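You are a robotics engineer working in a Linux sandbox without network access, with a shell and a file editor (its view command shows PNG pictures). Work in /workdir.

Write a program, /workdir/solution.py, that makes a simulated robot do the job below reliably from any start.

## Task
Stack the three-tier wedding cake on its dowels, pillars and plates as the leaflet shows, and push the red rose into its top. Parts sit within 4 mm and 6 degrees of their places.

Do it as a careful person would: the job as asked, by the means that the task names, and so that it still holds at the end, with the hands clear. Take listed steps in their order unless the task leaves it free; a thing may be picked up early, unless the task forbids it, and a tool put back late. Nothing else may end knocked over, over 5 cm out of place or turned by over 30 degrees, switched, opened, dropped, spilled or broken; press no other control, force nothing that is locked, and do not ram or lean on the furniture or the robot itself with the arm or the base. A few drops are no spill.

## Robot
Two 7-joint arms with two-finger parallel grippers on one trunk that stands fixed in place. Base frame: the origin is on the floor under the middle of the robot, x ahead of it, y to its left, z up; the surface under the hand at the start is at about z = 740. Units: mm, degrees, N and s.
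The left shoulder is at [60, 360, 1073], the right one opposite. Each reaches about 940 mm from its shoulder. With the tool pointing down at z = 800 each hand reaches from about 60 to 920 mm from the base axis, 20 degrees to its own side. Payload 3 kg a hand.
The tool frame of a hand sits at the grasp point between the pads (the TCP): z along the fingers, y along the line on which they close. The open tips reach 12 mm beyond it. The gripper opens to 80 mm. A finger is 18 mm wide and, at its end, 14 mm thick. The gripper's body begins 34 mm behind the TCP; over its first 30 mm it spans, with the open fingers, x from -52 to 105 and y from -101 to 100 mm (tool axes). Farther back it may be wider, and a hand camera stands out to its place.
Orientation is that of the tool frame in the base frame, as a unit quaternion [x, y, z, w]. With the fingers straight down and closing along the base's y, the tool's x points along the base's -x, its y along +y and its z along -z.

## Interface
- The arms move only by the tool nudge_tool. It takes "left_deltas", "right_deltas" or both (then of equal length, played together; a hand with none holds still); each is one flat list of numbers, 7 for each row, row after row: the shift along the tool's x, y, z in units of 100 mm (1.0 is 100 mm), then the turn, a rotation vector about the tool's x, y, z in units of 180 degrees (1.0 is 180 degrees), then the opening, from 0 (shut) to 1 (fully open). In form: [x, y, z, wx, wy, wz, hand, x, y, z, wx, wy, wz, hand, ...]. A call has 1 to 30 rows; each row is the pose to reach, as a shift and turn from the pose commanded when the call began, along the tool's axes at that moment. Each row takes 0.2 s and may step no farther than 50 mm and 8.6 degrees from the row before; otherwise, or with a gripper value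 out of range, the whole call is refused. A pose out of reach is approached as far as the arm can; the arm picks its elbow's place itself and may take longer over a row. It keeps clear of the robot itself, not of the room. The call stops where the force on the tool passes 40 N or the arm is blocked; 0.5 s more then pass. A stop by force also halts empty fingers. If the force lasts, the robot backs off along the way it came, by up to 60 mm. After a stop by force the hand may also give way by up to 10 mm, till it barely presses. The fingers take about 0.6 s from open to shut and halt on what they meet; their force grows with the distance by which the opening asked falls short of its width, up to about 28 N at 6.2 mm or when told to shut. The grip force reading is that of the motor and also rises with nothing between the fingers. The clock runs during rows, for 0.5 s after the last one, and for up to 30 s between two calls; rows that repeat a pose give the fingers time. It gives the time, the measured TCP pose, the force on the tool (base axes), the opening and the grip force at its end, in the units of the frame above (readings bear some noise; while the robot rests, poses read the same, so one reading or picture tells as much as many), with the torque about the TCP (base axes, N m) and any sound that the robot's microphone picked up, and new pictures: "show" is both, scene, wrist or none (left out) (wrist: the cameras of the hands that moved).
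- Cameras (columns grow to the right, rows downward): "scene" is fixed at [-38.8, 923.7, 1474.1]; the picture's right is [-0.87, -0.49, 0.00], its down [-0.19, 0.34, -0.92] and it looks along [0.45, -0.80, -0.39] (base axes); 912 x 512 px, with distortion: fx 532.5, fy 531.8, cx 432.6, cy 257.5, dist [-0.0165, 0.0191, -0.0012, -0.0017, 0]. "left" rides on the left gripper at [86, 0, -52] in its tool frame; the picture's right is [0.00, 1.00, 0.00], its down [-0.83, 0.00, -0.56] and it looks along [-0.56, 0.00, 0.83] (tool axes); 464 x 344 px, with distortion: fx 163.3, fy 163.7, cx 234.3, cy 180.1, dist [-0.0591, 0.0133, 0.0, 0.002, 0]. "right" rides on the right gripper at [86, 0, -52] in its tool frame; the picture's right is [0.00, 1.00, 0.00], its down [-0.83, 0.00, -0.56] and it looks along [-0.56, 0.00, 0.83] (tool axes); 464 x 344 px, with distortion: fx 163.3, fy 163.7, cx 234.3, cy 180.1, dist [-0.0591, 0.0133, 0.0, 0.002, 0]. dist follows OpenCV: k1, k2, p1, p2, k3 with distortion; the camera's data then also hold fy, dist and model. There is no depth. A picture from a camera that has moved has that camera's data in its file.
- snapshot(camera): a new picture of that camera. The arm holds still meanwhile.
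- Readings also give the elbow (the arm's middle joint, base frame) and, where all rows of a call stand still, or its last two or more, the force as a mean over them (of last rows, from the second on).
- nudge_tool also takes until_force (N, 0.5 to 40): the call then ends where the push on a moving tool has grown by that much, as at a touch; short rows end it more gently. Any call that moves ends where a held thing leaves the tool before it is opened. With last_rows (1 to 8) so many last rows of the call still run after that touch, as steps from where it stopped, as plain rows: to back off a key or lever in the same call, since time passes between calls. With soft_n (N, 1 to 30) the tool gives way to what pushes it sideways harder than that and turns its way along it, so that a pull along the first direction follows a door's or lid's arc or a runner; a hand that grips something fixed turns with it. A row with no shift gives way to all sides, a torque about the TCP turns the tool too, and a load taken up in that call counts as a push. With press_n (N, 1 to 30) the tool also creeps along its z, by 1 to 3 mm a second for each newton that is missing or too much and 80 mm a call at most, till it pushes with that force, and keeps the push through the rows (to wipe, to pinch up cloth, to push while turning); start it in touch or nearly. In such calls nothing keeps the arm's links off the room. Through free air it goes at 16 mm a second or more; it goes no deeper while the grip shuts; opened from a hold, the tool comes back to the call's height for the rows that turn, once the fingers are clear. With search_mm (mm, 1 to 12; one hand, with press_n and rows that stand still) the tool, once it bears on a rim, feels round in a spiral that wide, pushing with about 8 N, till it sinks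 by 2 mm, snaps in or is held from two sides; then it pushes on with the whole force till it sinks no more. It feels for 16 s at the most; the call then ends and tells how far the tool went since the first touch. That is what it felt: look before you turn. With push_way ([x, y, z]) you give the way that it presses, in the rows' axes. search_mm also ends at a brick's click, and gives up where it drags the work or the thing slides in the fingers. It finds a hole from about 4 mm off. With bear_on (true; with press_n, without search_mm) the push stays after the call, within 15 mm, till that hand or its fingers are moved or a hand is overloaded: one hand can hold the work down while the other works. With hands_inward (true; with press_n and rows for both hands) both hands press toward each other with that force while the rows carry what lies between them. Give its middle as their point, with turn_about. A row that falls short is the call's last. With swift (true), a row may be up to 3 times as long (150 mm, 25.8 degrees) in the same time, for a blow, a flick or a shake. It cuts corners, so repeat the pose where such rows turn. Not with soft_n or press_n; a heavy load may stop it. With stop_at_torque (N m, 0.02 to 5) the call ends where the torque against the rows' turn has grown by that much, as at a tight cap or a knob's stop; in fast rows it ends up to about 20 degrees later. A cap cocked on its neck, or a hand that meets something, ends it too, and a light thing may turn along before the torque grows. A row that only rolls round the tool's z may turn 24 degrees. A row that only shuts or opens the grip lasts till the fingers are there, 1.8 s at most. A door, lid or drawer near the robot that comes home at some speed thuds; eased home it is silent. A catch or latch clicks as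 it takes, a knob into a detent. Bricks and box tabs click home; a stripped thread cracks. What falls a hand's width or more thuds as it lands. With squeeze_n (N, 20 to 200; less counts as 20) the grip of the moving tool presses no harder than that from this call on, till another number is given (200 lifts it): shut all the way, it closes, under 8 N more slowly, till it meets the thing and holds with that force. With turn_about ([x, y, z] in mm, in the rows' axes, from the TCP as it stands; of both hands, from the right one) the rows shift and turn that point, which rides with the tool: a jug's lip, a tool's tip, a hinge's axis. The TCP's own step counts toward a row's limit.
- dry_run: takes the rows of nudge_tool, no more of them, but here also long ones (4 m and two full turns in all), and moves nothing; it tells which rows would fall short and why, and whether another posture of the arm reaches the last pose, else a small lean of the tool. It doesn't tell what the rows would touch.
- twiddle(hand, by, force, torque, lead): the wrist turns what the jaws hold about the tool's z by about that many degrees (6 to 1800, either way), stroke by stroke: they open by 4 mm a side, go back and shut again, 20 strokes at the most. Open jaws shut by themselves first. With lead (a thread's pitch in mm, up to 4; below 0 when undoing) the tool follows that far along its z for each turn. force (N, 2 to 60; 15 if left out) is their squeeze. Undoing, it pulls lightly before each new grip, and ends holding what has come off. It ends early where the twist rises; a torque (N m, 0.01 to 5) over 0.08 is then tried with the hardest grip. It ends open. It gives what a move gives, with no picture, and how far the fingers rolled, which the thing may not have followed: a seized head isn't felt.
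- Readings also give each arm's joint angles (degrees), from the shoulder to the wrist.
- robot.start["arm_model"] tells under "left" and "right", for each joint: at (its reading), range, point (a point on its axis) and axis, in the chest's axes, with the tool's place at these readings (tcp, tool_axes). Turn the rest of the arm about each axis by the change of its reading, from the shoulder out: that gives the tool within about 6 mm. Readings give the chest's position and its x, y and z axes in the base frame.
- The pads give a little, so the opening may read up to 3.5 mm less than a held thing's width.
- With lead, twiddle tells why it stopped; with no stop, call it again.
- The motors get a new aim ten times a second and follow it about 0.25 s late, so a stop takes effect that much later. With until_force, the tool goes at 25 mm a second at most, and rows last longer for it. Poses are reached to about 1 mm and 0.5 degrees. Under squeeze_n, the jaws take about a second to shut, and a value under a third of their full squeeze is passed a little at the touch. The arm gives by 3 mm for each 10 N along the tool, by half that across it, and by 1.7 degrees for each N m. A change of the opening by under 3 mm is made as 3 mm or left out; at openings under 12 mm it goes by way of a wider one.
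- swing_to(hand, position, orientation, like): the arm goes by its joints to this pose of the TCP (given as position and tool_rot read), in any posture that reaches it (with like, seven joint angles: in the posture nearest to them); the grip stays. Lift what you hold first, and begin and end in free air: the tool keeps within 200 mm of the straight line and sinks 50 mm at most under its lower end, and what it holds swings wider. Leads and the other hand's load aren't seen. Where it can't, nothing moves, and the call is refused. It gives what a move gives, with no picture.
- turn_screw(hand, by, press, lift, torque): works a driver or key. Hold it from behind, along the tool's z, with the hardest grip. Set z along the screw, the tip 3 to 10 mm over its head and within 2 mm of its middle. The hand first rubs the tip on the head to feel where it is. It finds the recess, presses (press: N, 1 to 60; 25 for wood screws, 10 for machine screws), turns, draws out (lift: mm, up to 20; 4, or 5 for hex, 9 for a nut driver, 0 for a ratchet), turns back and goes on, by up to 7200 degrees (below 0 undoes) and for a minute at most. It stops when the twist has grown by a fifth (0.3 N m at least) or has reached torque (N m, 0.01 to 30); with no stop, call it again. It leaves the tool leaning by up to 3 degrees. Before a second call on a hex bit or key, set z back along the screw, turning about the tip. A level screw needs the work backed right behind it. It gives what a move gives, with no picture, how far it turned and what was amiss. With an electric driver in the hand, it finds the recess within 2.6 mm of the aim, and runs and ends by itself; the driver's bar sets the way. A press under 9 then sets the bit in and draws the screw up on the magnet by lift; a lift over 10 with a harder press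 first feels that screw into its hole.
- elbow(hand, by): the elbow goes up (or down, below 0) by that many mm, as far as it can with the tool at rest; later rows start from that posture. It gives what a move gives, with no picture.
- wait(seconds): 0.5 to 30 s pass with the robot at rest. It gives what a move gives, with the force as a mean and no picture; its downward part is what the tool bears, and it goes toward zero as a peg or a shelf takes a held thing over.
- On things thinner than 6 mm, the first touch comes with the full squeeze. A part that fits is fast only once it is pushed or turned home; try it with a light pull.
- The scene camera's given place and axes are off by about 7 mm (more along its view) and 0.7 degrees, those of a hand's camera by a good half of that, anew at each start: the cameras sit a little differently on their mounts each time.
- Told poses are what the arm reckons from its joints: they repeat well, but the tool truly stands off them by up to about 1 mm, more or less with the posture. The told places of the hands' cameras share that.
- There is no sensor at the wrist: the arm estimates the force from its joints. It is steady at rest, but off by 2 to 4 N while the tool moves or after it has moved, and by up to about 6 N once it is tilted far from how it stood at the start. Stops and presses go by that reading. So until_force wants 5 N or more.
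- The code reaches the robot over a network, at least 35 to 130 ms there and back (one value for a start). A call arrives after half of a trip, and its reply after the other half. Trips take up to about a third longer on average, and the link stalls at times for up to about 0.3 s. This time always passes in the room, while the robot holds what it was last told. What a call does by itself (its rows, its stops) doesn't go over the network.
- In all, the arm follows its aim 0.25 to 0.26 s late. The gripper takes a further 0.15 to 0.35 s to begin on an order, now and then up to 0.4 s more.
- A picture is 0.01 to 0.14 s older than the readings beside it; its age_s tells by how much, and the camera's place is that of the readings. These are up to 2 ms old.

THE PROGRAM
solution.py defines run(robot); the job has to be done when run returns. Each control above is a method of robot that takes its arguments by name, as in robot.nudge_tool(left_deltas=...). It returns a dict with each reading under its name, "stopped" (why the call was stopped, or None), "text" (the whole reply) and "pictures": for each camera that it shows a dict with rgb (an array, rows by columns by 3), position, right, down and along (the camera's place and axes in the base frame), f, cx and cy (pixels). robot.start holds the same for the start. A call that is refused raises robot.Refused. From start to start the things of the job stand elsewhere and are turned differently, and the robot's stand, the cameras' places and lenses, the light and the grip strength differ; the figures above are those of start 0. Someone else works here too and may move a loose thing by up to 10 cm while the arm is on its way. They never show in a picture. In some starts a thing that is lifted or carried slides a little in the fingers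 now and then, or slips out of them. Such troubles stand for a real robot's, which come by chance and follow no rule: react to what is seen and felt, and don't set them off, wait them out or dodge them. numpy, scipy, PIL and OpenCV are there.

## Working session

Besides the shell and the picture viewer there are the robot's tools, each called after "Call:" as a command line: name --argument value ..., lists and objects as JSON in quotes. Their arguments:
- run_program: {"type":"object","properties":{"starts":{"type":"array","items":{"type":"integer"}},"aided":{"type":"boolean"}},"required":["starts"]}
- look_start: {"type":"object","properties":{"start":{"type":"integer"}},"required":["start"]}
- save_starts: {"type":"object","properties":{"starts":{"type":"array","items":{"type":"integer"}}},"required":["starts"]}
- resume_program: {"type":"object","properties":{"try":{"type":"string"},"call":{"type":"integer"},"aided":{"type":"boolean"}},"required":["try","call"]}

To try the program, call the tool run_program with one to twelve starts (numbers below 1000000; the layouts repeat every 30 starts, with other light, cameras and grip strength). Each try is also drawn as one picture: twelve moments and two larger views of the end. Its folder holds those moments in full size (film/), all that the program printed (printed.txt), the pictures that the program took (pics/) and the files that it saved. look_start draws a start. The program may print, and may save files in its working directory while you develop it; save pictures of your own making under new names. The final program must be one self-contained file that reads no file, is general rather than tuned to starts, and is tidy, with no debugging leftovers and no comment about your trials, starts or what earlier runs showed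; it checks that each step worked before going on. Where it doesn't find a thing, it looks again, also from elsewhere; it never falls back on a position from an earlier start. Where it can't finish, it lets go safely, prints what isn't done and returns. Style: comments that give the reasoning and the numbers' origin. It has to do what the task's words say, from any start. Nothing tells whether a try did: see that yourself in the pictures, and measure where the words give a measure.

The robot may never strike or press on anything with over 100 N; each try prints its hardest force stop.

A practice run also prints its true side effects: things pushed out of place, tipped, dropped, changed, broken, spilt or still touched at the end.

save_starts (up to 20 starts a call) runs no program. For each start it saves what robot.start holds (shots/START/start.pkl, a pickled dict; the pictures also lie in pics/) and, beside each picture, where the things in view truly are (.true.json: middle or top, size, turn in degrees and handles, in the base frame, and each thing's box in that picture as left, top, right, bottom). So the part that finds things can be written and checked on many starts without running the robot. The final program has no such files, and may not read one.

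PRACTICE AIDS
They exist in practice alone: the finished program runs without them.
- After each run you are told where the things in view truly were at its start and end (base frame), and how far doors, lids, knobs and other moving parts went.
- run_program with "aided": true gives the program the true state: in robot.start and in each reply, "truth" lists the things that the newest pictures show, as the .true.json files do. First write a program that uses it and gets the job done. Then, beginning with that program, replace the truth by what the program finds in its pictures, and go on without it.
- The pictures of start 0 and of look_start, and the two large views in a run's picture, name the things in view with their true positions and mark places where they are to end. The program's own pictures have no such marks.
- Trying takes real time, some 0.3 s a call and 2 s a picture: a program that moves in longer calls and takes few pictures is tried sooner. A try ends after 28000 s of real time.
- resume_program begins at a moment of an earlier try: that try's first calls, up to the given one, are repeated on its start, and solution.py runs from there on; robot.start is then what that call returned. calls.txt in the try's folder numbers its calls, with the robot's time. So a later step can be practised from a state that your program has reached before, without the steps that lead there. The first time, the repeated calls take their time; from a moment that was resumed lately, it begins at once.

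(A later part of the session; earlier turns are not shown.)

```bash
cd /workdir; cat src/2_vision.py
```

```text
# -------------------------------------------------------------------------------------- pictures

# The camera's axes on the gripper, and the outline of a black finger pad as it shows to the camera
# at full opening, both in tool axes.
LENS_AXES = turn([0, -1, 0], 34.21) @ turn(UP, 90)
PAD = np.array([[-9.5, 44.0, -4.6], [-9.5, 48.8, -4.6], [9.5, 48.8, -4.6], [9.5, 48.8, 9.1], [9.5, 44.0, 9.1]])


class View:
    """A hand camera's picture, freed of distortion and enlarged so that its middle keeps its detail."""

    FOCAL, SIZE = 230.0, (720, 560)

    def __init__(self, hand, shot):
        self.hand = hand
        self.axes = np.array([shot["right"], shot["down"], shot["along"]], float).T
        self.tcp, self.tool = hand.p, self.axes @ LENS_AXES.T
        self.middle = np.array(self.SIZE) / 2
        lens = np.array([[shot["f"], 0, shot["cx"]], [0, shot["fy"], shot["cy"]], [0, 0, 1]])
        ideal = np.array([[self.FOCAL, 0, self.middle[0]], [0, self.FOCAL, self.middle[1]], [0, 0, 1]])
        maps = cv2.initUndistortRectifyMap(lens, np.array(shot["dist"], float), None, ideal, self.SIZE, cv2.CV_32FC1)
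        rgb = cv2.remap(shot["rgb"].astype(np.float32), *maps, cv2.INTER_CUBIC, borderValue=[np.nan] * 3)
        rgb = cv2.GaussianBlur(np.maximum(rgb, 0), (0, 0), 0.8)
        self.grey = np.nan_to_num(rgb.mean(2))
        # Steps in the logarithms of the colours depend neither on the light's strength nor on its cast.
        # "wood" sets the dowels off from the blue mat, from white icing and from the paler table.
        r, g, b = np.moveaxis(np.log(rgb + 15), 2, 0).copy()
        self.layers = {"white": (r + g + 2 * b) / 4, "wood": r - b - 0.5 * g, "warm": r - b, "red": r - g}

    def pose(self, mount=None):
        mount = self.hand.mount if mount is None else mount
        place = self.tcp + self.tool @ LENS + self.axes @ mount[:3]
        return place, self.axes @ Rotation.from_rotvec(np.radians(mount[3:])).as_matrix()

    def project(self, points, mount=None):
        place, axes = self.pose(mount)
        local = (points - place) @ axes
        return local[..., :2] * (self.FOCAL / np.maximum(local[..., 2:], 1)) + self.middle

    def at_height(self, pixels, z):
        place, axes = self.pose()
        rays = np.c_[(pixels - self.middle) / self.FOCAL, np.ones(len(pixels))] @ axes.T
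        far = (z - place[2]) / rays[:, 2:]
        return (place + rays * far)[far[:, 0] > 0]

    def sample(self, layer, x, y, z):
        """The layer's values at points given in the camera's axes; NaN outside the picture."""
        scale = self.FOCAL / np.maximum(z, 1)
        columns, rows = x * scale + self.SIZE[0] / 2, y * scale + self.SIZE[1] / 2
        return cv2.remap(self.layers[layer], columns, rows, cv2.INTER_LINEAR, borderValue=np.nan)

    def dots(self):
        """Middles of the small dark spots in even, bright surroundings: the holes in the icing."""
        grey = self.grey
        around = cv2.morphologyEx(grey, cv2.MORPH_CLOSE, cv2.getStructuringElement(cv2.MORPH_ELLIPSE, (45, 45)))
        _, labels, boxes, _ = cv2.connectedComponentsWithStats((grey < 0.55 * around).astype(np.uint8))
        found = []
        for label, (x, y, w, h, area) in enumerate(boxes):
            if not (8 < area < 1500 and 6 <= x < self.SIZE[0] - w - 6 and 6 <= y < self.SIZE[1] - h - 6):
                continue
            box = np.s_[y - 6:y + h + 6, x - 6:x + w + 6]
            away = cv2.distanceTransform((labels[box] != label).astype(np.uint8), cv2.DIST_L2, 3)
            icing = grey[box][(away > 3) & (away < 6)]
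            if icing.std() < 0.08 * icing.mean() and grey[box][away == 0].min() < 0.4 * np.median(icing):
                # The weights are capped so that a hole's lit wall counts as much as its black depth.
                weight = np.clip(0.9 - grey[box] / np.median(icing), 0, 0.55) * (away <= 3)
                found.append([np.average(axis, weights=weight) for axis in np.mgrid[box][::-1]])
        return np.array(found).reshape(-1, 2)


# All the parts are round and stand upright, so each is known by a few edges: level circles, the two
# flanks of a cylinder and the near side of its foot. Across an edge the layer rises inward (sign 1)
# or falls (sign -1). Drops count down from the part's top, and "at" is the offset from its axis.
Edge = namedtuple("Edge", "shape layer sign radius drops at weight")
SQUAT = 0.65


def rim(layer, sign, radius, drop=0.0, at=np.zeros(3), weight=1.0):
    return Edge("rim", layer, sign, radius, np.array([drop]), at, weight)


def bore(radius, drop=0.0, at=np.zeros(3)):
    """The mouth of a hole in something white. Its dark begins 0.9 mm down the chamfer."""
    return rim("white", -1, radius, drop + 0.9, at)


def flanks(layer, sign, radius, drops, at=np.zeros(3), weight=1.0):
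    return Edge("flanks", layer, sign, radius, np.linspace(*drops, 12), at, weight)


def foot(layer, sign, radius, drop, at=np.zeros(3), weight=1.0):
    return Edge("foot", layer, sign, radius, np.array([drop]), at, weight)


def ball(layer, sign, radius, drop):
    """The outline of a ball that is only SQUAT times as high as it is wide."""
    return Edge("ball", layer, sign, radius, np.array([drop]), np.zeros(3), 1.0)


def support(view, edges, places, blur=2.0, strong=0.25):
    """How well the picture shows these edges with the part's top at each of the places, up to 1.

    The layer is compared blur mm inside and outside each edge; a step of "strong" counts nearly in
    full. Opposite points must agree, so that the border of something bigger counts for little.
    """
    if len(places) > 2000:
        return np.concatenate([support(view, edges, half, blur, strong) for half in np.array_split(places, 2)])
    place, axes = view.pose()

    def local(vectors):
        """In the camera's axes, with the three coordinates first."""
        return (vectors @ axes).T.astype(np.float32, order="C")

    total, tops, up = 0.0, local(places - place)[:, None], local(UP)[:, None, None]
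    for edge in edges:
        axis = tops + local(edge.at - edge.drops[:, None] * UP)[..., None]
        pixel = np.linalg.norm(axis, axis=0) / view.FOCAL
        span = np.minimum(np.maximum(blur, 1.7 * pixel), 0.9 * float(edge.radius))
        radius, ahead = float(edge.radius), 0
        sight = axis[:, :1]
        level = sight - up * (up * sight).sum(0)
        far = np.maximum(np.linalg.norm(level, axis=0), 1.5 * radius)
        out = np.cross(level, up, axis=0) / far
        if edge.shape == "rim":
            count = 8 if radius < 20 else 20
            out = local(ring(2 * count, 1, 0)[:count])[..., None]
        elif edge.shape == "flanks":
            # The flanks lie across the line of sight, and a little wider than the radius from close by.
            radius = radius / np.sqrt(1 - (radius / far) ** 2)
        elif edge.shape == "foot":
            angles = np.radians(np.float32([[8], [24], [40], [56]]))
            out, ahead = out * np.sin(angles), -level / far * np.cos(angles)
        else:
            sight = sight / np.linalg.norm(sight, axis=0)
            height = np.sqrt(SQUAT ** 2 + (1 - SQUAT ** 2) * (up * sight).sum(0) ** 2)
            angles = np.linspace(0, np.pi, 16, endpoint=False, dtype=np.float32)[:, None]
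            out = out * np.cos(angles) + height * np.cross(out, sight, axis=0) * np.sin(angles)
        steps = [view.sample(edge.layer, *axis + (radius - span) * way) - view.sample(edge.layer, *axis + (radius + span) * way)
                 for way in (ahead + out, ahead - out)]
        a, b = np.tanh(np.nan_to_num(steps) * (edge.sign / strong))
        total = total + edge.weight * ((a + b) / 2 - abs(a - b) / 4).mean(0)
    return total / sum(edge.weight for edge in edges)


def grid(middle, halves, step):
    axes = [step * np.arange(-round(half / step), round(half / step) + 1) for half in halves]
    return np.stack(np.meshgrid(*axes, indexing="ij"), -1).reshape(-1, len(halves)) + middle


def refine(views, edges, near, within=6.0, height=0.0):
    """The best place within so many mm, also up and down by "height", and its support in the last view."""
    best = np.array(near, float)
    for half, step, blur, strong in ((within, 1.0, 2.0, 0.25), (2.0, 0.5, 0.0, 0.6), (0.45, 0.15, 0.0, 0.6)):
        places = grid(best, (half, half, min(half, height)), step)
        best = places[np.argmax(sum(support(view, edges, places, blur, strong) for view in views))]
    return best, support(views[-1], edges, best[None])[0]


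def hole_pattern(view, holes, z):
    """Middle and turn of a tier whose top is at z, if three of its holes show; else None."""
    points = view.at_height(view.dots(), z)
    half = np.pi / holes.count
    for a, b in permutations(points, 2):
        if abs(apart(a, b) - 2 * holes.ring * np.sin(half)) < 6:
            middle = (a + b) / 2 + holes.ring * np.cos(half) * heading(bearing(b - a) + 90)
            yaw = bearing(a - middle)
            if sum(apart(points, middle + at).min() < 6 for at in ring(holes.count, holes.ring, yaw)) >= 3:
                return middle, yaw
    return None


def pad_marks(views, within):
    """Where the two pads show, within so many pixels of where they should. Averaging blurs all else."""
    grey = np.log(20 + np.mean([view.grey for view in views], 0))
    view, marks = views[0], []
    shifts = grid(0, (within, within), within / 50)[:, None]
    for side in (-1, 1):
        corners = view.tcp + PAD * [1, side, 1] @ view.tool.T
        seen, contrast = view.project(corners), 0
        for a, b in zip(seen, seen[1:]):
            out = np.array([a[1] - b[1], b[0] - a[0]]) / np.linalg.norm(b - a)
            out *= 1.2 * np.sign(out @ (a - seen.mean(0)))
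            along = shifts + np.linspace(a, b, 8)[1:-1]
            outside, inside = (map_coordinates(grey, (along + step).T[::-1], order=1) for step in (out, -out))
            contrast += np.sqrt(np.linalg.norm(b - a)) * (outside - inside).mean(0)
        marks.append((view, corners.mean(0), view.project(corners.mean(0)) + shifts[np.argmax(contrast), 0]))
    return marks


def calibrate(hand, views, tiers):
    """Fits the camera's seat on its mount, and the tiers' places, to the pads and holes in the views.

    The told seat is off by some 4 mm and 0.4 degrees, which is more than a dowel's hole forgives.
    The pads tie the camera to the fingers, and the holes, seen from several sides, tie it to the
    table. Returns whether enough holes were seen and all agree.
    """
    def holes(poses):
        return np.vstack([pose[:3] + ring(tier.kind.holes.count, tier.kind.holes.ring, pose[3])
                          for tier, pose in zip(tiers, poses.reshape(-1, 4))])

    def errors(x):
        places = holes(x[6:])
        pixels = [view.project(places[i], x[:6]) - dot for view, i, dot in seen]
        pixels += [view.project(place, x[:6]) - mark for view, place, mark in marks]
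        # Each term is divided by its likely size; a dot's middle is good to 0.3 pixels.
        return np.r_[np.ravel(pixels) / 0.3, x[:3] / 2.5, x[3:6] / 0.4, (x[6:] - guess) / 30]

    guess = np.ravel([[*tier.place, tier.yaw] for tier in tiers])
    x = np.r_[hand.mount, guess]
    dots = [view.dots() for view in views]
    # 26 pixels are 11 mm at the pads. The second round starts from the first one's result.
    for within in (26, 4):
        marks = pad_marks(views, within)
        seen = [(view, i, dot) for view, some in zip(views, dots) for i, pixel in enumerate(view.project(holes(x[6:])))
                for dot in some if np.linalg.norm(dot - pixel) < within]
        fit = least_squares(errors, x, loss="soft_l1")
        x, hand.mount = fit.x, fit.x[:6]
    for tier, pose in zip(tiers, x[6:].reshape(-1, 4)):
        tier.place, tier.yaw = pose[:3], pose[3]
    return len(seen) >= 7 and np.abs(fit.fun[:2 * len(seen) + 4]).mean() < 1.5
```

```bash
cd /workdir; sed -n 1,330p src/3_job.py
```

```text
# ----------------------------------------------------------------------------------------- parts

# The parts' sizes, as measured on them. top: height of its top over the mat as it is laid out;
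# shape: cylinders that enclose it, as drop and radius; grip: how far under its top the TCP goes;
# width: what the fingers close on; edges: how it looks; least: the support that counts as seen.
class Kind(namedtuple("Kind", "name count top length shape grip width edges least holes", defaults=[None] * 5)):
    @property
    def radius(self):
        return max(radius for _, radius in self.shape)


# A tier's holes, what goes into and onto them, and how far a dowel that is home sticks out.
Holes = namedtuple("Holes", "count ring bore dowel pillar plate stick_out")

TABLE, MAT, RACK = 740.0, 10.0, 28.0  # the table's told height; the mat on it; the racks on the mat
BOSS, PLATE = 14.0, 5.0  # a plate's boss and the plate itself, from the pillars up

# The upper part of a long dowel counts for more, since that is what a short one lacks. The dark gap
# around a dowel's foot looks like wood, which makes the foot 1 mm wider.
LONG_DOWEL = Kind("long dowel", 4, 124, 120, [(0, 6)], 10, 12,
                  [flanks("wood", 1, 6, (3, 38), weight=1.5), flanks("wood", 1, 6, (40, 92)), foot("wood", 1, 7, 96)], 0.55)
SHORT_DOWEL = Kind("short dowel", 3, 90, 86, [(0, 4.5)], 9, 9,
                   [flanks("wood", 1, 4.5, (3, 58), weight=2), foot("wood", 1, 5.5, 62)], 0.55)
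LONG_PILLAR = Kind("long pillar", 4, 60, 60, [(0, 14)], 12, 25.5,
                   [bore(6.9), rim("white", 1, 14, 0.7), flanks("warm", 1, 11.5, (10, 50))], 0.35)
SHORT_PILLAR = Kind("short pillar", 3, 45, 45, [(0, 11.5)], 12, 21,
                    [bore(5.4), rim("white", 1, 11.5, 0.7), flanks("warm", 1, 9.3, (8, 38))], 0.35)
# The fingertips reach 15 mm under the TCP, so they take all of a boss with the TCP just above it.
LARGE_PLATE = Kind("large plate", 1, 30, 30, [(BOSS, 82), (0, 7)], -1.5, 14,
                   [rim("white", 1, 81, BOSS), flanks("white", -1, 6.5, (4, 12), weight=0.3)], 0.35)
SMALL_PLATE = Kind("small plate", 1, 30, 30, [(BOSS, 54), (0, 7)], -1.5, 14,
                   [rim("white", 1, 53.5, BOSS), flanks("white", -1, 6.5, (4, 12), weight=0.3)], 0.35)
# The top tier is taken as deep as the palm allows. In the fingers, its pink ribbon shows its height.
TOP_TIER = Kind("top tier", 1, 55.5, 55.5, [(0, 34)], 17, 66, [bore(2.5), rim("white", 1, 32, 3)], 0.45)
RIBBON = [foot("red", -1, 33, 39.5), foot("red", 1, 33, 50.5)]
# The rose is taken so high that the fingertips stay 7 mm off the cake when its head is home.
ROSE = Kind("rose", 1, 63, 60, [(0, 23)], 11, 44, [ball("red", 1, 23, 18.5)], 0.5)
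ROSE_HEAD, ROSE_STEM = 33.0, [flanks("white", -1, 2, (42, 54))]
BOTTOM_TIER = Kind("bottom tier", 1, 92, 92, [(0, 91), (88, 115)],
                   holes=Holes(4, 52, 6.3, LONG_DOWEL, LONG_PILLAR, LARGE_PLATE, 45))
MIDDLE_TIER = Kind("middle tier", 1, 94, 72, [(0, 65), (68, 76.5)],
                   holes=Holes(3, 34, 4.7, SHORT_DOWEL, SHORT_PILLAR, SMALL_PLATE, 30))
# The order in which they are sought: the plainest first, since what is found keeps the others out.
LOOSE_KINDS = [LONG_DOWEL, SHORT_DOWEL, LONG_PILLAR, SHORT_PILLAR, LARGE_PLATE, SMALL_PLATE, TOP_TIER, ROSE]


def half_chord(kind):
    """How far from a round part's middle the two spread fingers of the fork meet its rim."""
    return np.sqrt(kind.radius ** 2 - (FORK_GAP / 2) ** 2)


class Part:
    def __init__(self, kind, place, yaw=0.0):
        self.kind, self.place, self.yaw = kind, place, yaw  # place: the middle of its top
        self.loose = True
        self.filled = {}  # of a tier: the kind of part that stands uppermost at each hole

    def posts(self):
        return [(*self.place[:2], self.place[2] - drop, radius) for drop, radius in self.kind.shape]

    def holes(self):
        return ring(self.kind.holes.count, self.kind.holes.ring, self.yaw)

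    def edges_at(self, index, kind):
        """Of a tier: what shows with that kind at this hole. A pillar is white on white but for its bore."""
        holes, at = self.kind.holes, self.holes()[index]
        if kind is holes.dowel:
            return [flanks("wood", 1, kind.radius, (4 - holes.stick_out, -3), at, 0.6), foot("wood", 1, holes.bore, 0, at, 0.4)]
        if kind is holes.pillar:
            return [kind.edges[0]._replace(at=at + kind.length * UP)]
        return [bore(holes.bore, at=at)]

    def edges(self):
        """Of a tier: what shows at all its holes, as they are filled."""
        return [edge for index in range(self.kind.holes.count) for edge in self.edges_at(index, self.filled.get(index))]


# ------------------------------------------------------------------------------------------- job

YAWS = np.arange(-90, 91, 7.5)
HOVER = 18.0  # from this high a held part leaves the camera a view of its hole
# Where to feel for a hole, along the hand's heading and across it. The chamfers take up 2 mm, and
# the fingers centre a part across, so the error along the heading is the likely one.
FEEL = [(0, 0), (1.8, 0), (-1.8, 0), (0, 1.8), (0, -1.8), (3.6, 0), (-3.6, 0), (2.4, 2.4), (-2.4, -2.4), (2.4, -2.4), (-2.4, 2.4)]
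# TCP, yaw, lean and roll from which the left hand sees its half of the table; the right one mirrors
# them. The first sees the near things from the side, and the last turns the camera for calibration.
STATIONS = [((595, 200, 975), -10, 10, 0), ((696, 246, 950), -10, -8, 0), ((741, 0, 960), -28, 8, 0),
            ((778, 198, 955), -25, 25, -90)]
# Yaw and lean of each hand under the middle tier's board: as nearly facing as both arms reach. The
# board sticks on the left's flatter fingers and slides on the right's, so it keeps its place.
FORK = {"left": (-97, 55), "right": (66, 42)}
FORK_GAP = 56.0  # wide for a steady seat, yet the fingers still get 9 mm under the board's rim
# The hands do not quite face each other, so the board turns by 3 degrees as it slides off them.
FORK_TWIST = 3.0


class Job:
    def __init__(self, robot):
        self.robot = robot
        self.hands = self.left, self.right = Hand(robot, "left"), Hand(robot, "right")
        self.mat = TABLE + MAT
        self.parts, self.fixtures, self.tiers = [], [], {}
        self.far = 0.0  # how far ahead parts have been found
        self.way_back = None  # how to set down what the hands hold

    # ------------------------------------------------------------------------------ getting about

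    def other(self, hand):
        return self.right if hand is self.left else self.left

    def posts(self):
        """All that is in the way. The leaflet stands behind the parts, so beyond them counts as a wall."""
        wall = [(self.far + 15 + 5000, 0, self.mat + 230, 5000)] if self.far else []
        standing = [part for part in self.parts if part not in (self.left.load, self.right.load)]
        return np.reshape(wall + self.fixtures + [post for part in standing for post in part.posts()], (-1, 4))

    def travel(self, hand, p, R):
        """Up, across and down, no higher than it takes to clear everything by 20 mm."""
        (p0, R0), posts = hand.aim, self.posts()
        count = 2 + int(apart(p, p0) / 25 + angle_between(R0, R) / 15)
        for z in np.arange(min(p0[2], p[2]), self.mat + 600, 10):
            up, over = hand.drawn_in(lifted(p0, max(p0[2], z)), R0), hand.drawn_in(lifted(p, max(p[2], z)), R)
            if all(hand.room_to_pass(*pose, posts) >= 20 for pose in [up] + between(up, over, count)[::-1]):
                break
        go({hand: [up, over, (p, R)]})

    def park(self, hand):
        """Out to its own side and short of the table's things, with the camera clear of the trunk."""
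        spot = np.array([480.0, 380.0 * hand.sign, self.mat + 330])
        if np.linalg.norm(hand.p - spot) > 5:
            self.travel(hand, spot, tool(0, 5))

    def snap(self, hand):
        return View(hand, self.robot.snapshot(camera=hand.side)["pictures"][hand.side])

    def clear_above(self, hand, p, R):
        posts = self.posts()
        while hand.room_to_pass(p, R, posts) < 20:
            p = p + 10 * UP
        return p

    def within_reach(self, hand, p, R):
        """This pose, raised clear of everything and drawn in towards the shoulder if need be."""
        while hand.spare_reach(self.clear_above(hand, p, R), R) < 5 and apart(p, hand.shoulder) > 400:
            p = p - 15 * heading(hand.natural_yaw(p))
        return self.clear_above(hand, p, R), R

    def look(self, hand, p, R):
        self.travel(hand, self.clear_above(hand, p, R), R)
        return self.snap(hand)

    def watch(self, hand, target):
        """Brings a hand's camera level with the target on its own side; any nearer, the arms would meet."""
        hand.opening, yaw = 80.0, -45 * hand.sign
        R = tool(yaw, 30)
        self.travel(hand, target - 300 * heading(yaw) - R @ LENS, R)

    # ------------------------------------------------------------------------------------ finding

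    def tour(self, hand):
        """Pictures from all the stations, raised where the stack has grown into them."""
        self.park(self.other(hand))
        hand.opening, views = 80.0, []
        for (x, y, z), yaw, lean, roll in STATIONS:
            p, R = np.array([x, y * hand.sign, z], float), tool(yaw * hand.sign, lean, roll * hand.sign)
            if hand.spare_reach(self.clear_above(hand, p, R), R) > 0:
                views.append(self.look(hand, p, R))
        return views

    def nearest(self, spot):
        return min(self.hands, key=lambda hand: apart(spot, hand.shoulder))

    def around(self, hand, spot):
        """Pictures of a spot from three sides, high enough to show all within 130 mm of it."""
        self.park(self.other(hand))
        hand.opening, views, yaw = 80.0, [], hand.natural_yaw(spot)
        for side in (-1, 0, 1):
            p, R = spot + 135 * UP + 90 * side * heading(yaw + 90), tool(yaw - 25 * side, 12)
            views.append(self.look(hand, *self.within_reach(hand, p, R)))
        return views

    def spot_tiers(self, views):
        for kind in (BOTTOM_TIER, MIDDLE_TIER):
            found = [seen for seen in (hole_pattern(view, kind.holes, self.mat + kind.top) for view in views) if seen]
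            if found and kind.name not in self.tiers:
                # The sighting nearest to all the others is no chance pattern.
                middles = np.array([middle for middle, _ in found])
                self.tiers[kind.name] = Part(kind, *min(found, key=lambda seen: apart(middles, seen[0]).sum()))
                self.parts.append(self.tiers[kind.name])

    def missing(self, kind):
        return kind.count - sum(part.kind is kind for part in self.parts)

    def spot(self, kind, views, middle, halves):
        """Adds the missing parts of a kind that at least two of the views show in this area."""
        places = grid(lifted(middle, self.mat + kind.top), (*halves, 0), 3.0)
        for part in self.parts:
            places = places[apart(places, part.place) > max(part.kind.radius + kind.radius - 4, 18)]
        fits = np.sort([support(view, kind.edges, places, 2.5) for view in views], 0)[-2:].mean(0)
        while self.missing(kind) and fits.max() > kind.least:
            best = places[np.argmax(fits)]
            fits[apart(places, best) < 2 * kind.radius + 15] = 0
            self.parts.append(Part(kind, best))
            self.far = max(self.far, best[0] + kind.radius)
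            if kind.top > kind.length:
                self.fixtures.append((*best[:2], self.mat + RACK, 28))

    def spot_anywhere(self, kind, views):
        """From the table's front edge to the end of the arms' reach."""
        self.spot(kind, views, np.array([750.0, 0.0]), (200, 480))

    def survey(self):
        self.parts, self.fixtures, self.tiers, self.far, views = [], [], {}, 0.0, []
        for hand in self.hands:
            own = self.tour(hand)
            self.spot_tiers(own)
            tiers = list(self.tiers.values())
            if not tiers:
                raise Setback("no tier shows from the %s" % hand.side)
            if not calibrate(hand, own, tiers):
                own += self.around(hand, min(tiers, key=lambda tier: apart(tier.place, hand.shoulder)).place)
                if not calibrate(hand, own, tiers):
                    raise Setback("the %s camera's pictures do not agree" % hand.side)
            views += own
        if len(self.tiers) < 2:
            raise Setback("a tier is missing")
        for tier in self.tiers.values():
            # A hole's dark begins this far down its chamfer.
            tier.place = tier.place + 0.7 * UP
            self.far = max(self.far, tier.place[0] + tier.kind.radius)
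        self.mat = np.mean([tier.place[2] - tier.kind.top for tier in self.tiers.values()])
        for kind in LOOSE_KINDS:
            self.spot_anywhere(kind, views)

    def search(self, kind, spots=()):
        """Looks for a missing part around these spots, and then all over the table."""
        for spot in spots:
            if self.missing(kind):
                spot = lifted(spot, self.mat + kind.top)
                self.spot(kind, self.around(self.nearest(spot), spot), spot, (130, 130))
        for hand in self.hands:
            if self.missing(kind):
                self.spot_anywhere(kind, self.tour(hand))

    def look_for(self, part, *spots):
        """Forgets where a part was and finds it anew."""
        self.parts.remove(part)
        self.search(part.kind, [part.place, *spots])

    def look_for_tier(self, tier):
        """Finds a tier that has been shoved by up to 110 mm; all that is stacked with it has gone along."""
        views = self.around(self.nearest(tier.place), tier.place)
        place, twist = tier.place, 0.0
        for reach, step, turns in ((110, 2.5, np.arange(-15, 16, 3)), (3, 0.5, np.arange(-2, 2.1, 0.5))):
            places, twists = grid(place, (reach, reach, 0), step), twist + turns
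            fits = np.array([np.mean([support(view, [edge._replace(at=turn(UP, by) @ edge.at) for edge in tier.edges()], places)
                                      for view in views], 0) for by in twists])
            best = np.unravel_index(fits.argmax(), fits.shape)
            twist, place = twists[best[0]], places[best[1]]
        if fits.max() < 0.5:
            raise Setback("the %s is not to be found" % tier.kind.name)
        old = tier.place
        for part in self.parts:
            if apart(part.place, old) < tier.kind.radius:
                part.place, part.yaw = place + turn(UP, twist) @ (part.place - old), part.yaw + twist

    def measure_tier(self, tier, view):
        """Takes a tier's place anew from what stands at its holes, as this posture of the arm sees it."""
        place, fit = refine([view], tier.edges(), tier.place, height=0.5)
        # Two holes at least are in view, and each gives its share of the support.
        if fit * tier.kind.holes.count < 0.8:
            self.let_go()
            self.look_for_tier(tier)
            raise Setback("the %s is no longer where it was" % tier.kind.name)
        tier.place = lifted(place, tier.place[2])

    # ------------------------------------------------------------------------ picking and placing

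    def merits(self, hand, p, lean, gap):
        """How well the hand can work at p with each of the YAWS: room up to 8 mm, reach and posture."""
        posts = self.posts()
        beside = posts[apart(posts, p) > posts[:, 3]]
        merits = np.full(len(YAWS), -100.0)
        for i, yaw in enumerate(YAWS):
            R, off = tool(yaw, lean), abs(yaw - hand.natural_yaw(p))
            spare = min(hand.spare_reach(p, R), hand.spare_reach(p + 110 * UP, R))
            if spare > 0 and off < 62:
                room = min(hand.room(p, R, posts), clearance(hand.fingers(p, R, gap), beside))
                merits[i] = min(room, 8) + 0.15 * min(spare - 20, 0) + 0.015 * min(spare - 150, 0) - 0.06 * off
        return merits

    def plan(self, kind, seat, turning=0.01):
        """Which loose part, hand, lean and two yaws bring a part's top to this seat best.

        The lean gives the reach and has to stay, or the part would tip. The yaw may change on the
        way, at a cost of "turning" for each degree.
        """
        if not any(part.kind is kind and part.loose for part in self.parts):
            self.search(kind)
        options = []
        for hand in self.hands:
            for lean in (30, 25, 35):
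                there = self.merits(hand, seat - kind.grip * UP, lean, kind.width + 10)
                for part in self.parts:
                    if part.kind is kind and part.loose:
                        here = self.merits(hand, part.place - kind.grip * UP, lean, min(kind.width + 14, 80))[:, None]
                        merit = np.minimum(here, there) + 0.3 * np.maximum(here, there) - turning * abs(YAWS[:, None] - YAWS)
                        best = np.unravel_index(merit.argmax(), merit.shape)
                        options.append((merit[best] - 0.1 * abs(lean - 30), part, hand, lean, *YAWS[list(best)]))
        if not options:
            raise Setback("no %s is to be seen standing on the table" % kind.name)
        merit, *choice = max(options, key=lambda option: option[0])
        if merit < -6:
            raise GiveUp("no hand has the reach and the room for a %s" % kind.name)
        return choice

    def inspect(self, hand, part, lean, yaw):
        """Measures a part from just above, last thing before it is taken.

        A dowel's foot gives its distance; for the other parts a view from the side has to.
        """
        kind, views = part.kind, []
        above = part.place + (55 + 0.5 * kind.radius) * UP
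        if kind.edges[-1].shape != "foot":
            sides = [self.within_reach(hand, above + 35 * UP + 75 * side * heading(yaw + 90) + 15 * heading(yaw),
                                       tool(yaw - 20 * side, lean - 15)) for side in (hand.sign, -hand.sign)]
            views.append(self.look(hand, *min(sides, key=lambda pose: pose[0][2])))
        views.append(self.look(hand, above, tool(yaw, lean)))
        place, fit = refine(views, kind.edges, part.place, 8.0)
        if fit < 0.8 * kind.least or apart(place, part.place) > 7:
```

```bash
cd /workdir; sed -n 330,800p src/3_job.py
```

```text
        if fit < 0.8 * kind.least or apart(place, part.place) > 7:
            self.look_for(part)
            raise Setback("the %s is no longer where it was" % kind.name)
        part.place = place

    def pick(self, hand, part, lean, yaw):
        kind = part.kind
        self.park(self.other(hand))
        hand.opening = min(kind.width + 14, 80.0)
        self.inspect(hand, part, lean, yaw)
        hand.move(part.place + (TIP + 5) * UP)
        hand.settle()
        # A last look before the fingers go down among the parts. So close, the edges show less well.
        if refine([self.snap(hand)], kind.edges, part.place, 3.0)[1] < 0.6 * kind.least:
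            hand.shift(100 * UP)
            self.look_for(part)
            raise Setback("the %s is no longer where it was" % kind.name)
        if not self.lower(hand, part.place[2] - kind.grip):
            raise Setback("the fingers met something on the way down to the %s" % kind.name)
        hand.load, hand.grip, self.way_back = part, kind.grip, lambda: self.put_back(hand, tool(yaw, lean))
        if kind is TOP_TIER:
            # Cake dents from 7 N on, a squash of 13 mm for this tier, and on something soft the jaws may
            # swing 8 mm past their mark before they come to rest. The 5 mm that remain carry it.
            for _ in range(3):
                hand.set_opening(kind.width - 5)
        else:
            hand.set_opening(0)
        if not hand.holds():
            raise Setback("the fingers closed on nothing")
        hand.shift(30 * UP, step=10)

    def carry(self, hand, entry, R):
        """Brings the load's underside to hover over the entry."""
        kind = hand.load.kind
        self.travel(hand, entry + (kind.length - hand.grip + HOVER) * UP, R)
        hand.settle()
        if not hand.holds():
            raise Setback("the %s slipped out" % kind.name)

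    def lower(self, hand, z):
        """Down to z unless something pushes back. The force reading drifts, so one stop is no proof."""
        p, R = lifted(hand.aim[0], z), hand.aim[1]
        for _ in range(2):
            if not hand.attempt(p, R, step=5, until_force=7):
                return True
        return hand.p[2] - z < 2

    def feel_down(self, hand, z):
        """Down to z in steps of 3 mm, as long as the hand follows.

        The arm gives by 0.6 mm for each N, so its lag shows a touch far sooner than the force reading
        does, and one step too many presses with less than dents the cake.
        """
        rest = hand.p[2] - hand.aim[0][2]
        while hand.aim[0][2] > z + 0.1:
            stopped = hand.attempt(hand.aim[0] - min(3, hand.aim[0][2] - z) * UP, step=1.5, hold=2)
            if stopped or hand.p[2] - hand.aim[0][2] - rest > 1.3:
                return False
        return True

    def seat(self, hand, entry, seat, feel=4.0, short=2.0):
        """Feels the load's underside in at the entry, lowers its top to the seat and lets go.

        The fits are loose, so the last millimetres ("short") can be left to the part's own weight.
        """
        part = hand.load
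        kind, yaw, start = part.kind, bearing(hand.aim[1][:, 2]), hand.aim[0][2]
        for along, across in FEEL:
            hand.move(lifted(entry + along * heading(yaw) + across * heading(yaw + 90), start), step=10)
            hand.settle()
            if self.feel_down(hand, entry[2] + kind.length - hand.grip - feel):
                break
            # A touch that comes early tells that the part has slid down in the fingers.
            hand.grip = min(hand.grip, entry[2] + kind.length - hand.p[2])
            start = entry[2] + kind.length - hand.grip + 5
            hand.move(lifted(hand.aim[0], start))
        else:
            raise Setback("the %s does not go in" % kind.name)
        if not hand.holds():
            raise Setback("the %s slipped out" % kind.name)
        binds = not self.lower(hand, seat[2] - hand.grip + short)
        if binds:
            # Held a little askew, a part binds. Between slack fingers it rights itself and slides on.
            hand.set_opening(kind.width + 3)
        part.place, part.loose = seat, False
        self.release(hand)
        if binds:
            self.press_home(hand, part)

    def release(self, hand):
        """Opens and rises to where the camera sees the whole part."""
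        kind = hand.load.kind
        hand.load = self.way_back = None
        hand.set_opening(kind.width + 10)
        hand.attempt(hand.aim[0] + (hand.grip + 50 + 0.5 * kind.radius) * UP, step=20)

    def press_home(self, hand, part):
        """Shut fingers come down to where the part's top belongs, so they touch it only if it stands proud."""
        above, opening = hand.aim[0], hand.opening
        hand.set_opening(0)
        self.lower(hand, part.place[2] + TIP + 0.5)
        hand.attempt(above, step=20)
        hand.set_opening(opening)

    def put_back(self, hand, R):
        """Returns the load to where it was taken; if it is lost, looks for it."""
        part, lost_at, held = hand.load, hand.p, hand.holds()
        if held:
            self.travel(hand, part.place + (RACK + SLIDE - hand.grip) * UP, R)
            hand.settle()
            self.lower(hand, part.place[2] - hand.grip + 1)
        self.release(hand)
        if not held:
            self.look_for(part, lost_at)

    def confirm(self, hand, part, edges, place, least):
        """Checks that a part is at its seat; if not, presses it home and looks again, also from the sides."""
        p, R = hand.aim
        yaw = bearing(R[:, 2])
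        for attempt, side in enumerate((0, 0, 1, -1)):
            if attempt == 1:
                self.press_home(hand, part)
            pose = self.within_reach(hand, p + 50 * side * heading(yaw + 90), tool(yaw - 15 * side, 30))
            view = self.look(hand, *pose) if side else self.snap(hand)
            seen, fit = refine([view], edges, place, 4.0)
            if fit > least and apart(seen, place) < 4:
                return view
        # It may well be there, only askew, so the hands have to keep clear of the seat all the same.
        self.fixtures += part.posts()
        self.look_for(part)
        if self.missing(part.kind):
            raise GiveUp("the %s is neither at its place nor on the table" % part.kind.name)
        raise Setback("the %s did not stay at its place" % part.kind.name)

    # -------------------------------------------------------------------------------------- steps

    def fit_dowel_or_pillar(self, tier, kind, index):
        if tier.filled.get(index) is kind:
            return
        holes = tier.kind.holes
        entry, top = (0, holes.stick_out) if kind is holes.dowel else (holes.stick_out, kind.length)
        at = tier.holes()[index]
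        part, hand, lean, first, yaw = self.plan(kind, tier.place + at + top * UP)
        self.pick(hand, part, lean, first)
        self.carry(hand, tier.place + at + entry * UP, tool(yaw, lean))
        self.measure_tier(tier, self.snap(hand))
        self.seat(hand, tier.place + at + entry * UP, tier.place + at + top * UP)
        view = self.confirm(hand, part, tier.edges_at(index, kind), tier.place, 0.4)
        tier.filled[index] = kind
        self.measure_tier(tier, view)

    def fit_all(self, tier, role):
        """The farthest hole first, so that the camera and the palm never pass over what is done."""
        tier = self.tiers[tier.name]
        kind = getattr(tier.kind.holes, role)
        stock = np.mean([part.place for part in self.parts if part.kind is kind] or [tier.place], 0)
        for index in np.argsort(-apart(tier.place + tier.holes(), self.nearest(stock).shoulder)):
            self.persist(self.fit_dowel_or_pillar, tier, kind, index)

    def peg_yaw(self, view, holes, tips):
        """The turn of the pegs whose tips hang around this point, and its support."""
        yaws = np.arange(0, 360 / holes.count, 0.5)
        places = grid(tips - 2 * UP, (1.5, 1.5, 4.5), 1.5)
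        fits = [support(view, [flanks("white", -1, 0.75 * holes.bore, (-8, -3), at) for at in ring(holes.count, holes.ring, yaw)],
                        places, 0.0, 0.6).max() for yaw in yaws]
        return yaws[np.argmax(fits)], max(fits)

    def fit_plate(self, tier):
        """The pegs do not show from above, so the other hand watches while this one turns them in line."""
        tier = self.tiers[tier.name]
        holes, kind = tier.kind.holes, tier.kind.holes.plate
        entry = tier.place + holes.pillar.length * UP
        seat = entry + (PLATE + BOSS) * UP
        part, hand, lean, first, yaw = self.plan(kind, seat, turning=0.2)
        self.pick(hand, part, lean, first)
        self.carry(hand, entry, tool(yaw, lean))
        watcher, period = self.other(hand), 360 / holes.count
        self.watch(watcher, entry + (HOVER + 5) * UP)
        for _ in range(5):
            pegs, fit = self.peg_yaw(self.snap(watcher), holes, entry + HOVER * UP)
            # Where pegs hide each other, a small turn shows them better.
            error = wrap(tier.yaw - pegs, period) if fit > 0.25 else 15
            yaw += error if abs(error) < 5 else wrap(yaw + error - hand.natural_yaw(seat), period) + hand.natural_yaw(seat) - yaw
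            hand.move(hand.aim[0], tool(yaw, lean))
            if abs(error) < 1.6:
                break
        else:
            raise Setback("the pegs of the %s cannot be made out" % kind.name)
        self.seat(hand, entry, seat)
        self.confirm(hand, part, kind.edges, seat, 0.2)

    def placed(self, kind):
        return next(part for part in self.parts if part.kind is kind)

    def fork_pose(self, hand, middle, depth, twist=0.0, aside=0.0):
        """The hand with its fingertips "depth" inside the board's rim and their upper edge at middle's height.

        The hand is upturned, so that its camera is above the fingers and out of the table's way.
        """
        yaw, lean = np.add(FORK[hand.side], (twist, 0))
        R = tool(yaw, lean, 180)
        return middle + (depth - half_chord(MIDDLE_TIER)) * heading(yaw) + aside * heading(yaw + 90) - R @ [9, 0, 12], R

    def fork(self, middles, shift, depth, step, twist=0.0):
        """Both hands to where their sloping fingers bear the board's rim, shifted from these places."""
        slopes = {hand: np.tan(np.radians(FORK[hand.side][1])) for hand in self.hands}
        go({hand: [self.fork_pose(hand, middle + shift - depth / slopes[hand] * UP, depth, twist)]
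            for hand, middle in middles.items()}, step=step)

    def enter_fork(self, tier, plate):
        """Turns both hands over beside the tier; returns where each one's camera has the board's middle."""
        self.park(self.right)
        self.way_back, middles = self.leave_fork, {}
        for hand in self.hands:
            yaw, lean = FORK[hand.side]
            hand.opening = FORK_GAP
            p, R = self.fork_pose(hand, tier.place + 40 * UP, -15)
            # The camera sweeps round with the roll, so it is done high up and away from the tier.
            self.travel(hand, lifted(p - 65 * heading(yaw), self.mat + 270), tool(yaw, lean))
            hand.roll(-180 * hand.sign)
            if hand is self.left:
                # This hand sets the board's place, and it measures both ends of the way with the same errors.
                view = self.look(hand, *self.fork_pose(hand, plate.place + 60 * UP, -15))
                place, fit = refine([view], LARGE_PLATE.edges, plate.place, 4.0)
                if fit < 0.8 * LARGE_PLATE.least:
                    self.let_go()
                    self.look_for_tier(self.tiers[BOTTOM_TIER.name])
                    raise Setback("the large plate is no longer where it was")
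                plate.place = place
            self.measure_tier(tier, self.look(hand, p, R))
            middles[hand] = tier.place - MIDDLE_TIER.length * UP
        return middles

    def carry_on_fork(self, tier, middles, way):
        """Slides the fingers under the board, which overhangs its stand, and brings it over the boss."""
        trail = []

        def stage(*move):
            trail.append(move)
            self.fork(middles, *move)

        def retrace():
            while trail:
                self.fork(middles, *trail.pop())
            self.leave_fork()

        def check(shift):
            # From this close the camera has one hole in view, which gives a third of the support.
            if refine([self.snap(self.left)], tier.edges(), tier.place + shift)[1] < 0.15:
                raise Setback("the middle tier does not ride on the fingers")

        # Each stage: the board's shift, the fingers' depth under its rim, and the length of a row.
        self.way_back = retrace
        stage(23 * UP, -6, 25)
        stage(-7 * UP, -6, 8)
        stage(0 * UP, 8, 4)
        stage(14 * UP, 9, 3)
        check(12 * UP)
        # At 41 mm over the plate the fingertips pass its rim with room to spare; at 23 mm the socket is
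        # just above the boss.
        stage(78 * UP, 9, 10)
        stage((way[2] + 41) * UP, 9, 15)
        stage(way + 41 * UP, 9, 15)
        check(way + 39 * UP)
        stage(way + 23 * UP, 9, 5, FORK_TWIST)
        self.way_back = self.leave_fork

    def slip_off_fork(self, seats):
        """One hand after the other backs out, 1.5 mm over the plate, and the board slides down its fingers.

        The right hand goes first, so that the left holds the board in place while the boss enters. The
        right also edges aside, which offsets the push of its slanting fingers across the left's line.
        """
        overhang = half_chord(LARGE_PLATE) - half_chord(MIDDLE_TIER)
        for hand in (self.right, self.left):
            lean = np.radians(FORK[hand.side][1])
            for depth, step in ((7, 1.5), (5, 1.5), (3, 1.5), (1, 1.5), (-3, 1.5), (-20, 8)):
                # The finger, 18 mm wide, stands on its lower edge over the plate or leans over its rim.
                rise = 1.5 + min(18 * np.sin(lean), (overhang + max(depth, -3)) * np.tan(lean))
                aside = min(3.0, 0.5 * (9 - depth)) if hand is self.right else 0.0
                hand.attempt(*self.fork_pose(hand, seats[hand] + rise * UP, depth, FORK_TWIST, aside), step=step, hold=2)
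        play({hand: [self.fork_pose(hand, seat + 125 * UP, -40)] for hand, seat in seats.items()})

    def leave_fork(self):
        """Turns the hands back, high up on their own sides, where the wrists have the range for it."""
        for hand in self.hands:
            if (hand.R @ LENS)[2] > 60:
                spot = np.array([640.0, 200.0 * hand.sign, self.mat + 340])
                self.travel(hand, spot, tool(0.8 * FORK[hand.side][0], 46, 180))
                hand.roll(180 * hand.sign)
            self.park(hand)
        self.way_back = None

    def fit_middle_tier(self):
        tier, plate = self.tiers[MIDDLE_TIER.name], self.placed(LARGE_PLATE)
        if not tier.loose:
            return
        middles = self.enter_fork(tier, plate)
        way = plate.place - BOSS * UP - middles[self.left]
        self.carry_on_fork(tier, middles, way)
        self.slip_off_fork({hand: middle + way for hand, middle in middles.items()})
        tier.place, tier.loose = middles[self.left] + way + MIDDLE_TIER.length * UP, False
        for hand in self.hands:
            seen = hole_pattern(self.snap(hand), MIDDLE_TIER.holes, tier.place[2])
            if seen and apart(seen[0], tier.place) < 4:
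                tier.place, tier.yaw = seen
                return self.leave_fork()
        raise GiveUp("the middle tier does not sit on its boss")

    def fit_top_tier(self):
        plate = self.placed(SMALL_PLATE)
        seat = plate.place + (TOP_TIER.length - BOSS) * UP
        part, hand, lean, first, yaw = self.plan(TOP_TIER, seat, turning=0.2)
        self.pick(hand, part, lean, first)
        self.carry(hand, plate.place, tool(yaw, lean))
        # So light a grip gives way before a touch is felt, so the picture has to tell of a slide.
        tops = grid(hand.p + (TOP_TIER.grip - 5) * UP, (0, 0, SLIDE), 0.5)
        fits = support(self.snap(hand), RIBBON, tops, 3.0)
        if fits.max() < 0.25:
            raise Setback("the top tier does not show in the fingers")
        hand.grip = tops[fits.argmax(), 2] - hand.p[2]
        self.seat(hand, plate.place, seat)
        self.confirm(hand, part, TOP_TIER.edges[:1], seat, 0.5)

    def fit_rose(self):
        tier = self.placed(TOP_TIER)
        part, hand, lean, first, yaw = self.plan(ROSE, tier.place + ROSE_HEAD * UP)
        self.pick(hand, part, lean, first)
        self.carry(hand, tier.place, tool(yaw, lean))
        self.watch(self.other(hand), tier.place + HOVER * UP)
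        views = [self.snap(self.other(hand)), self.snap(hand)]
        hole, fit = refine(views[1:], TOP_TIER.edges[:1], tier.place)
        if fit < 0.4:
            raise Setback("the hole in the top tier does not show")
        # The round head lets the stem tip in the fingers, and the hole forgives only 1.5 mm.
        held = hand.p + ROSE.grip * UP
        stem, _ = refine(views, ROSE_STEM, held, 5.0)
        entry = hole - (stem - held) * all(support(view, ROSE_STEM, stem[None]) > 0.35 for view in views)
        # The tier yields by 9 mm before a miss is felt. It also yields, with about 1 N, to the 2 mm
        # by which the head is pushed beyond its seat.
        self.seat(hand, entry, hole + ROSE_HEAD * UP, feel=14.0, short=-2.0)
        self.confirm(hand, part, ROSE.edges, hole + ROSE_HEAD * UP, 0.3)

    def persist(self, step, *args):
        for _ in range(5):
            try:
                self.let_go()
                return step(*args)
            except (Setback, self.robot.Refused) as trouble:
                print("Setback: %s" % trouble)
        raise GiveUp("five attempts failed")

    def let_go(self):
        if self.way_back:
            self.way_back()

    def stand_back(self):
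        """Sets down whatever is held and takes both hands away from the cake."""
        for action, *args in ((self.let_go,), (self.park, self.left), (self.park, self.right)):
            try:
                action(*args)
            except (Setback, self.robot.Refused) as trouble:
                print("Setback: %s" % trouble)

    def steps(self):
        return [("survey of the table", self.persist, self.survey),
                ("long dowels", self.fit_all, BOTTOM_TIER, "dowel"),
                ("long pillars", self.fit_all, BOTTOM_TIER, "pillar"),
                ("large plate", self.persist, self.fit_plate, BOTTOM_TIER),
                ("middle tier", self.persist, self.fit_middle_tier),
                ("short dowels", self.fit_all, MIDDLE_TIER, "dowel"),
                ("short pillars", self.fit_all, MIDDLE_TIER, "pillar"),
                ("small plate", self.persist, self.fit_plate, MIDDLE_TIER),
                ("top tier", self.persist, self.fit_top_tier),
                ("rose", self.persist, self.fit_rose)]


def run(robot):
    job = Job(robot)
    steps = job.steps()
    for number, (name, step, *args) in enumerate(steps):
        try:
            step(*args)
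        except Exception as trouble:  # whatever it is, the hands still have to come clear
            print("Gave up: %s. Not done: %s." % (trouble, ", ".join(name for name, *_ in steps[number:])))
            break
        print("Done: %s" % name)
    job.stand_back()
```

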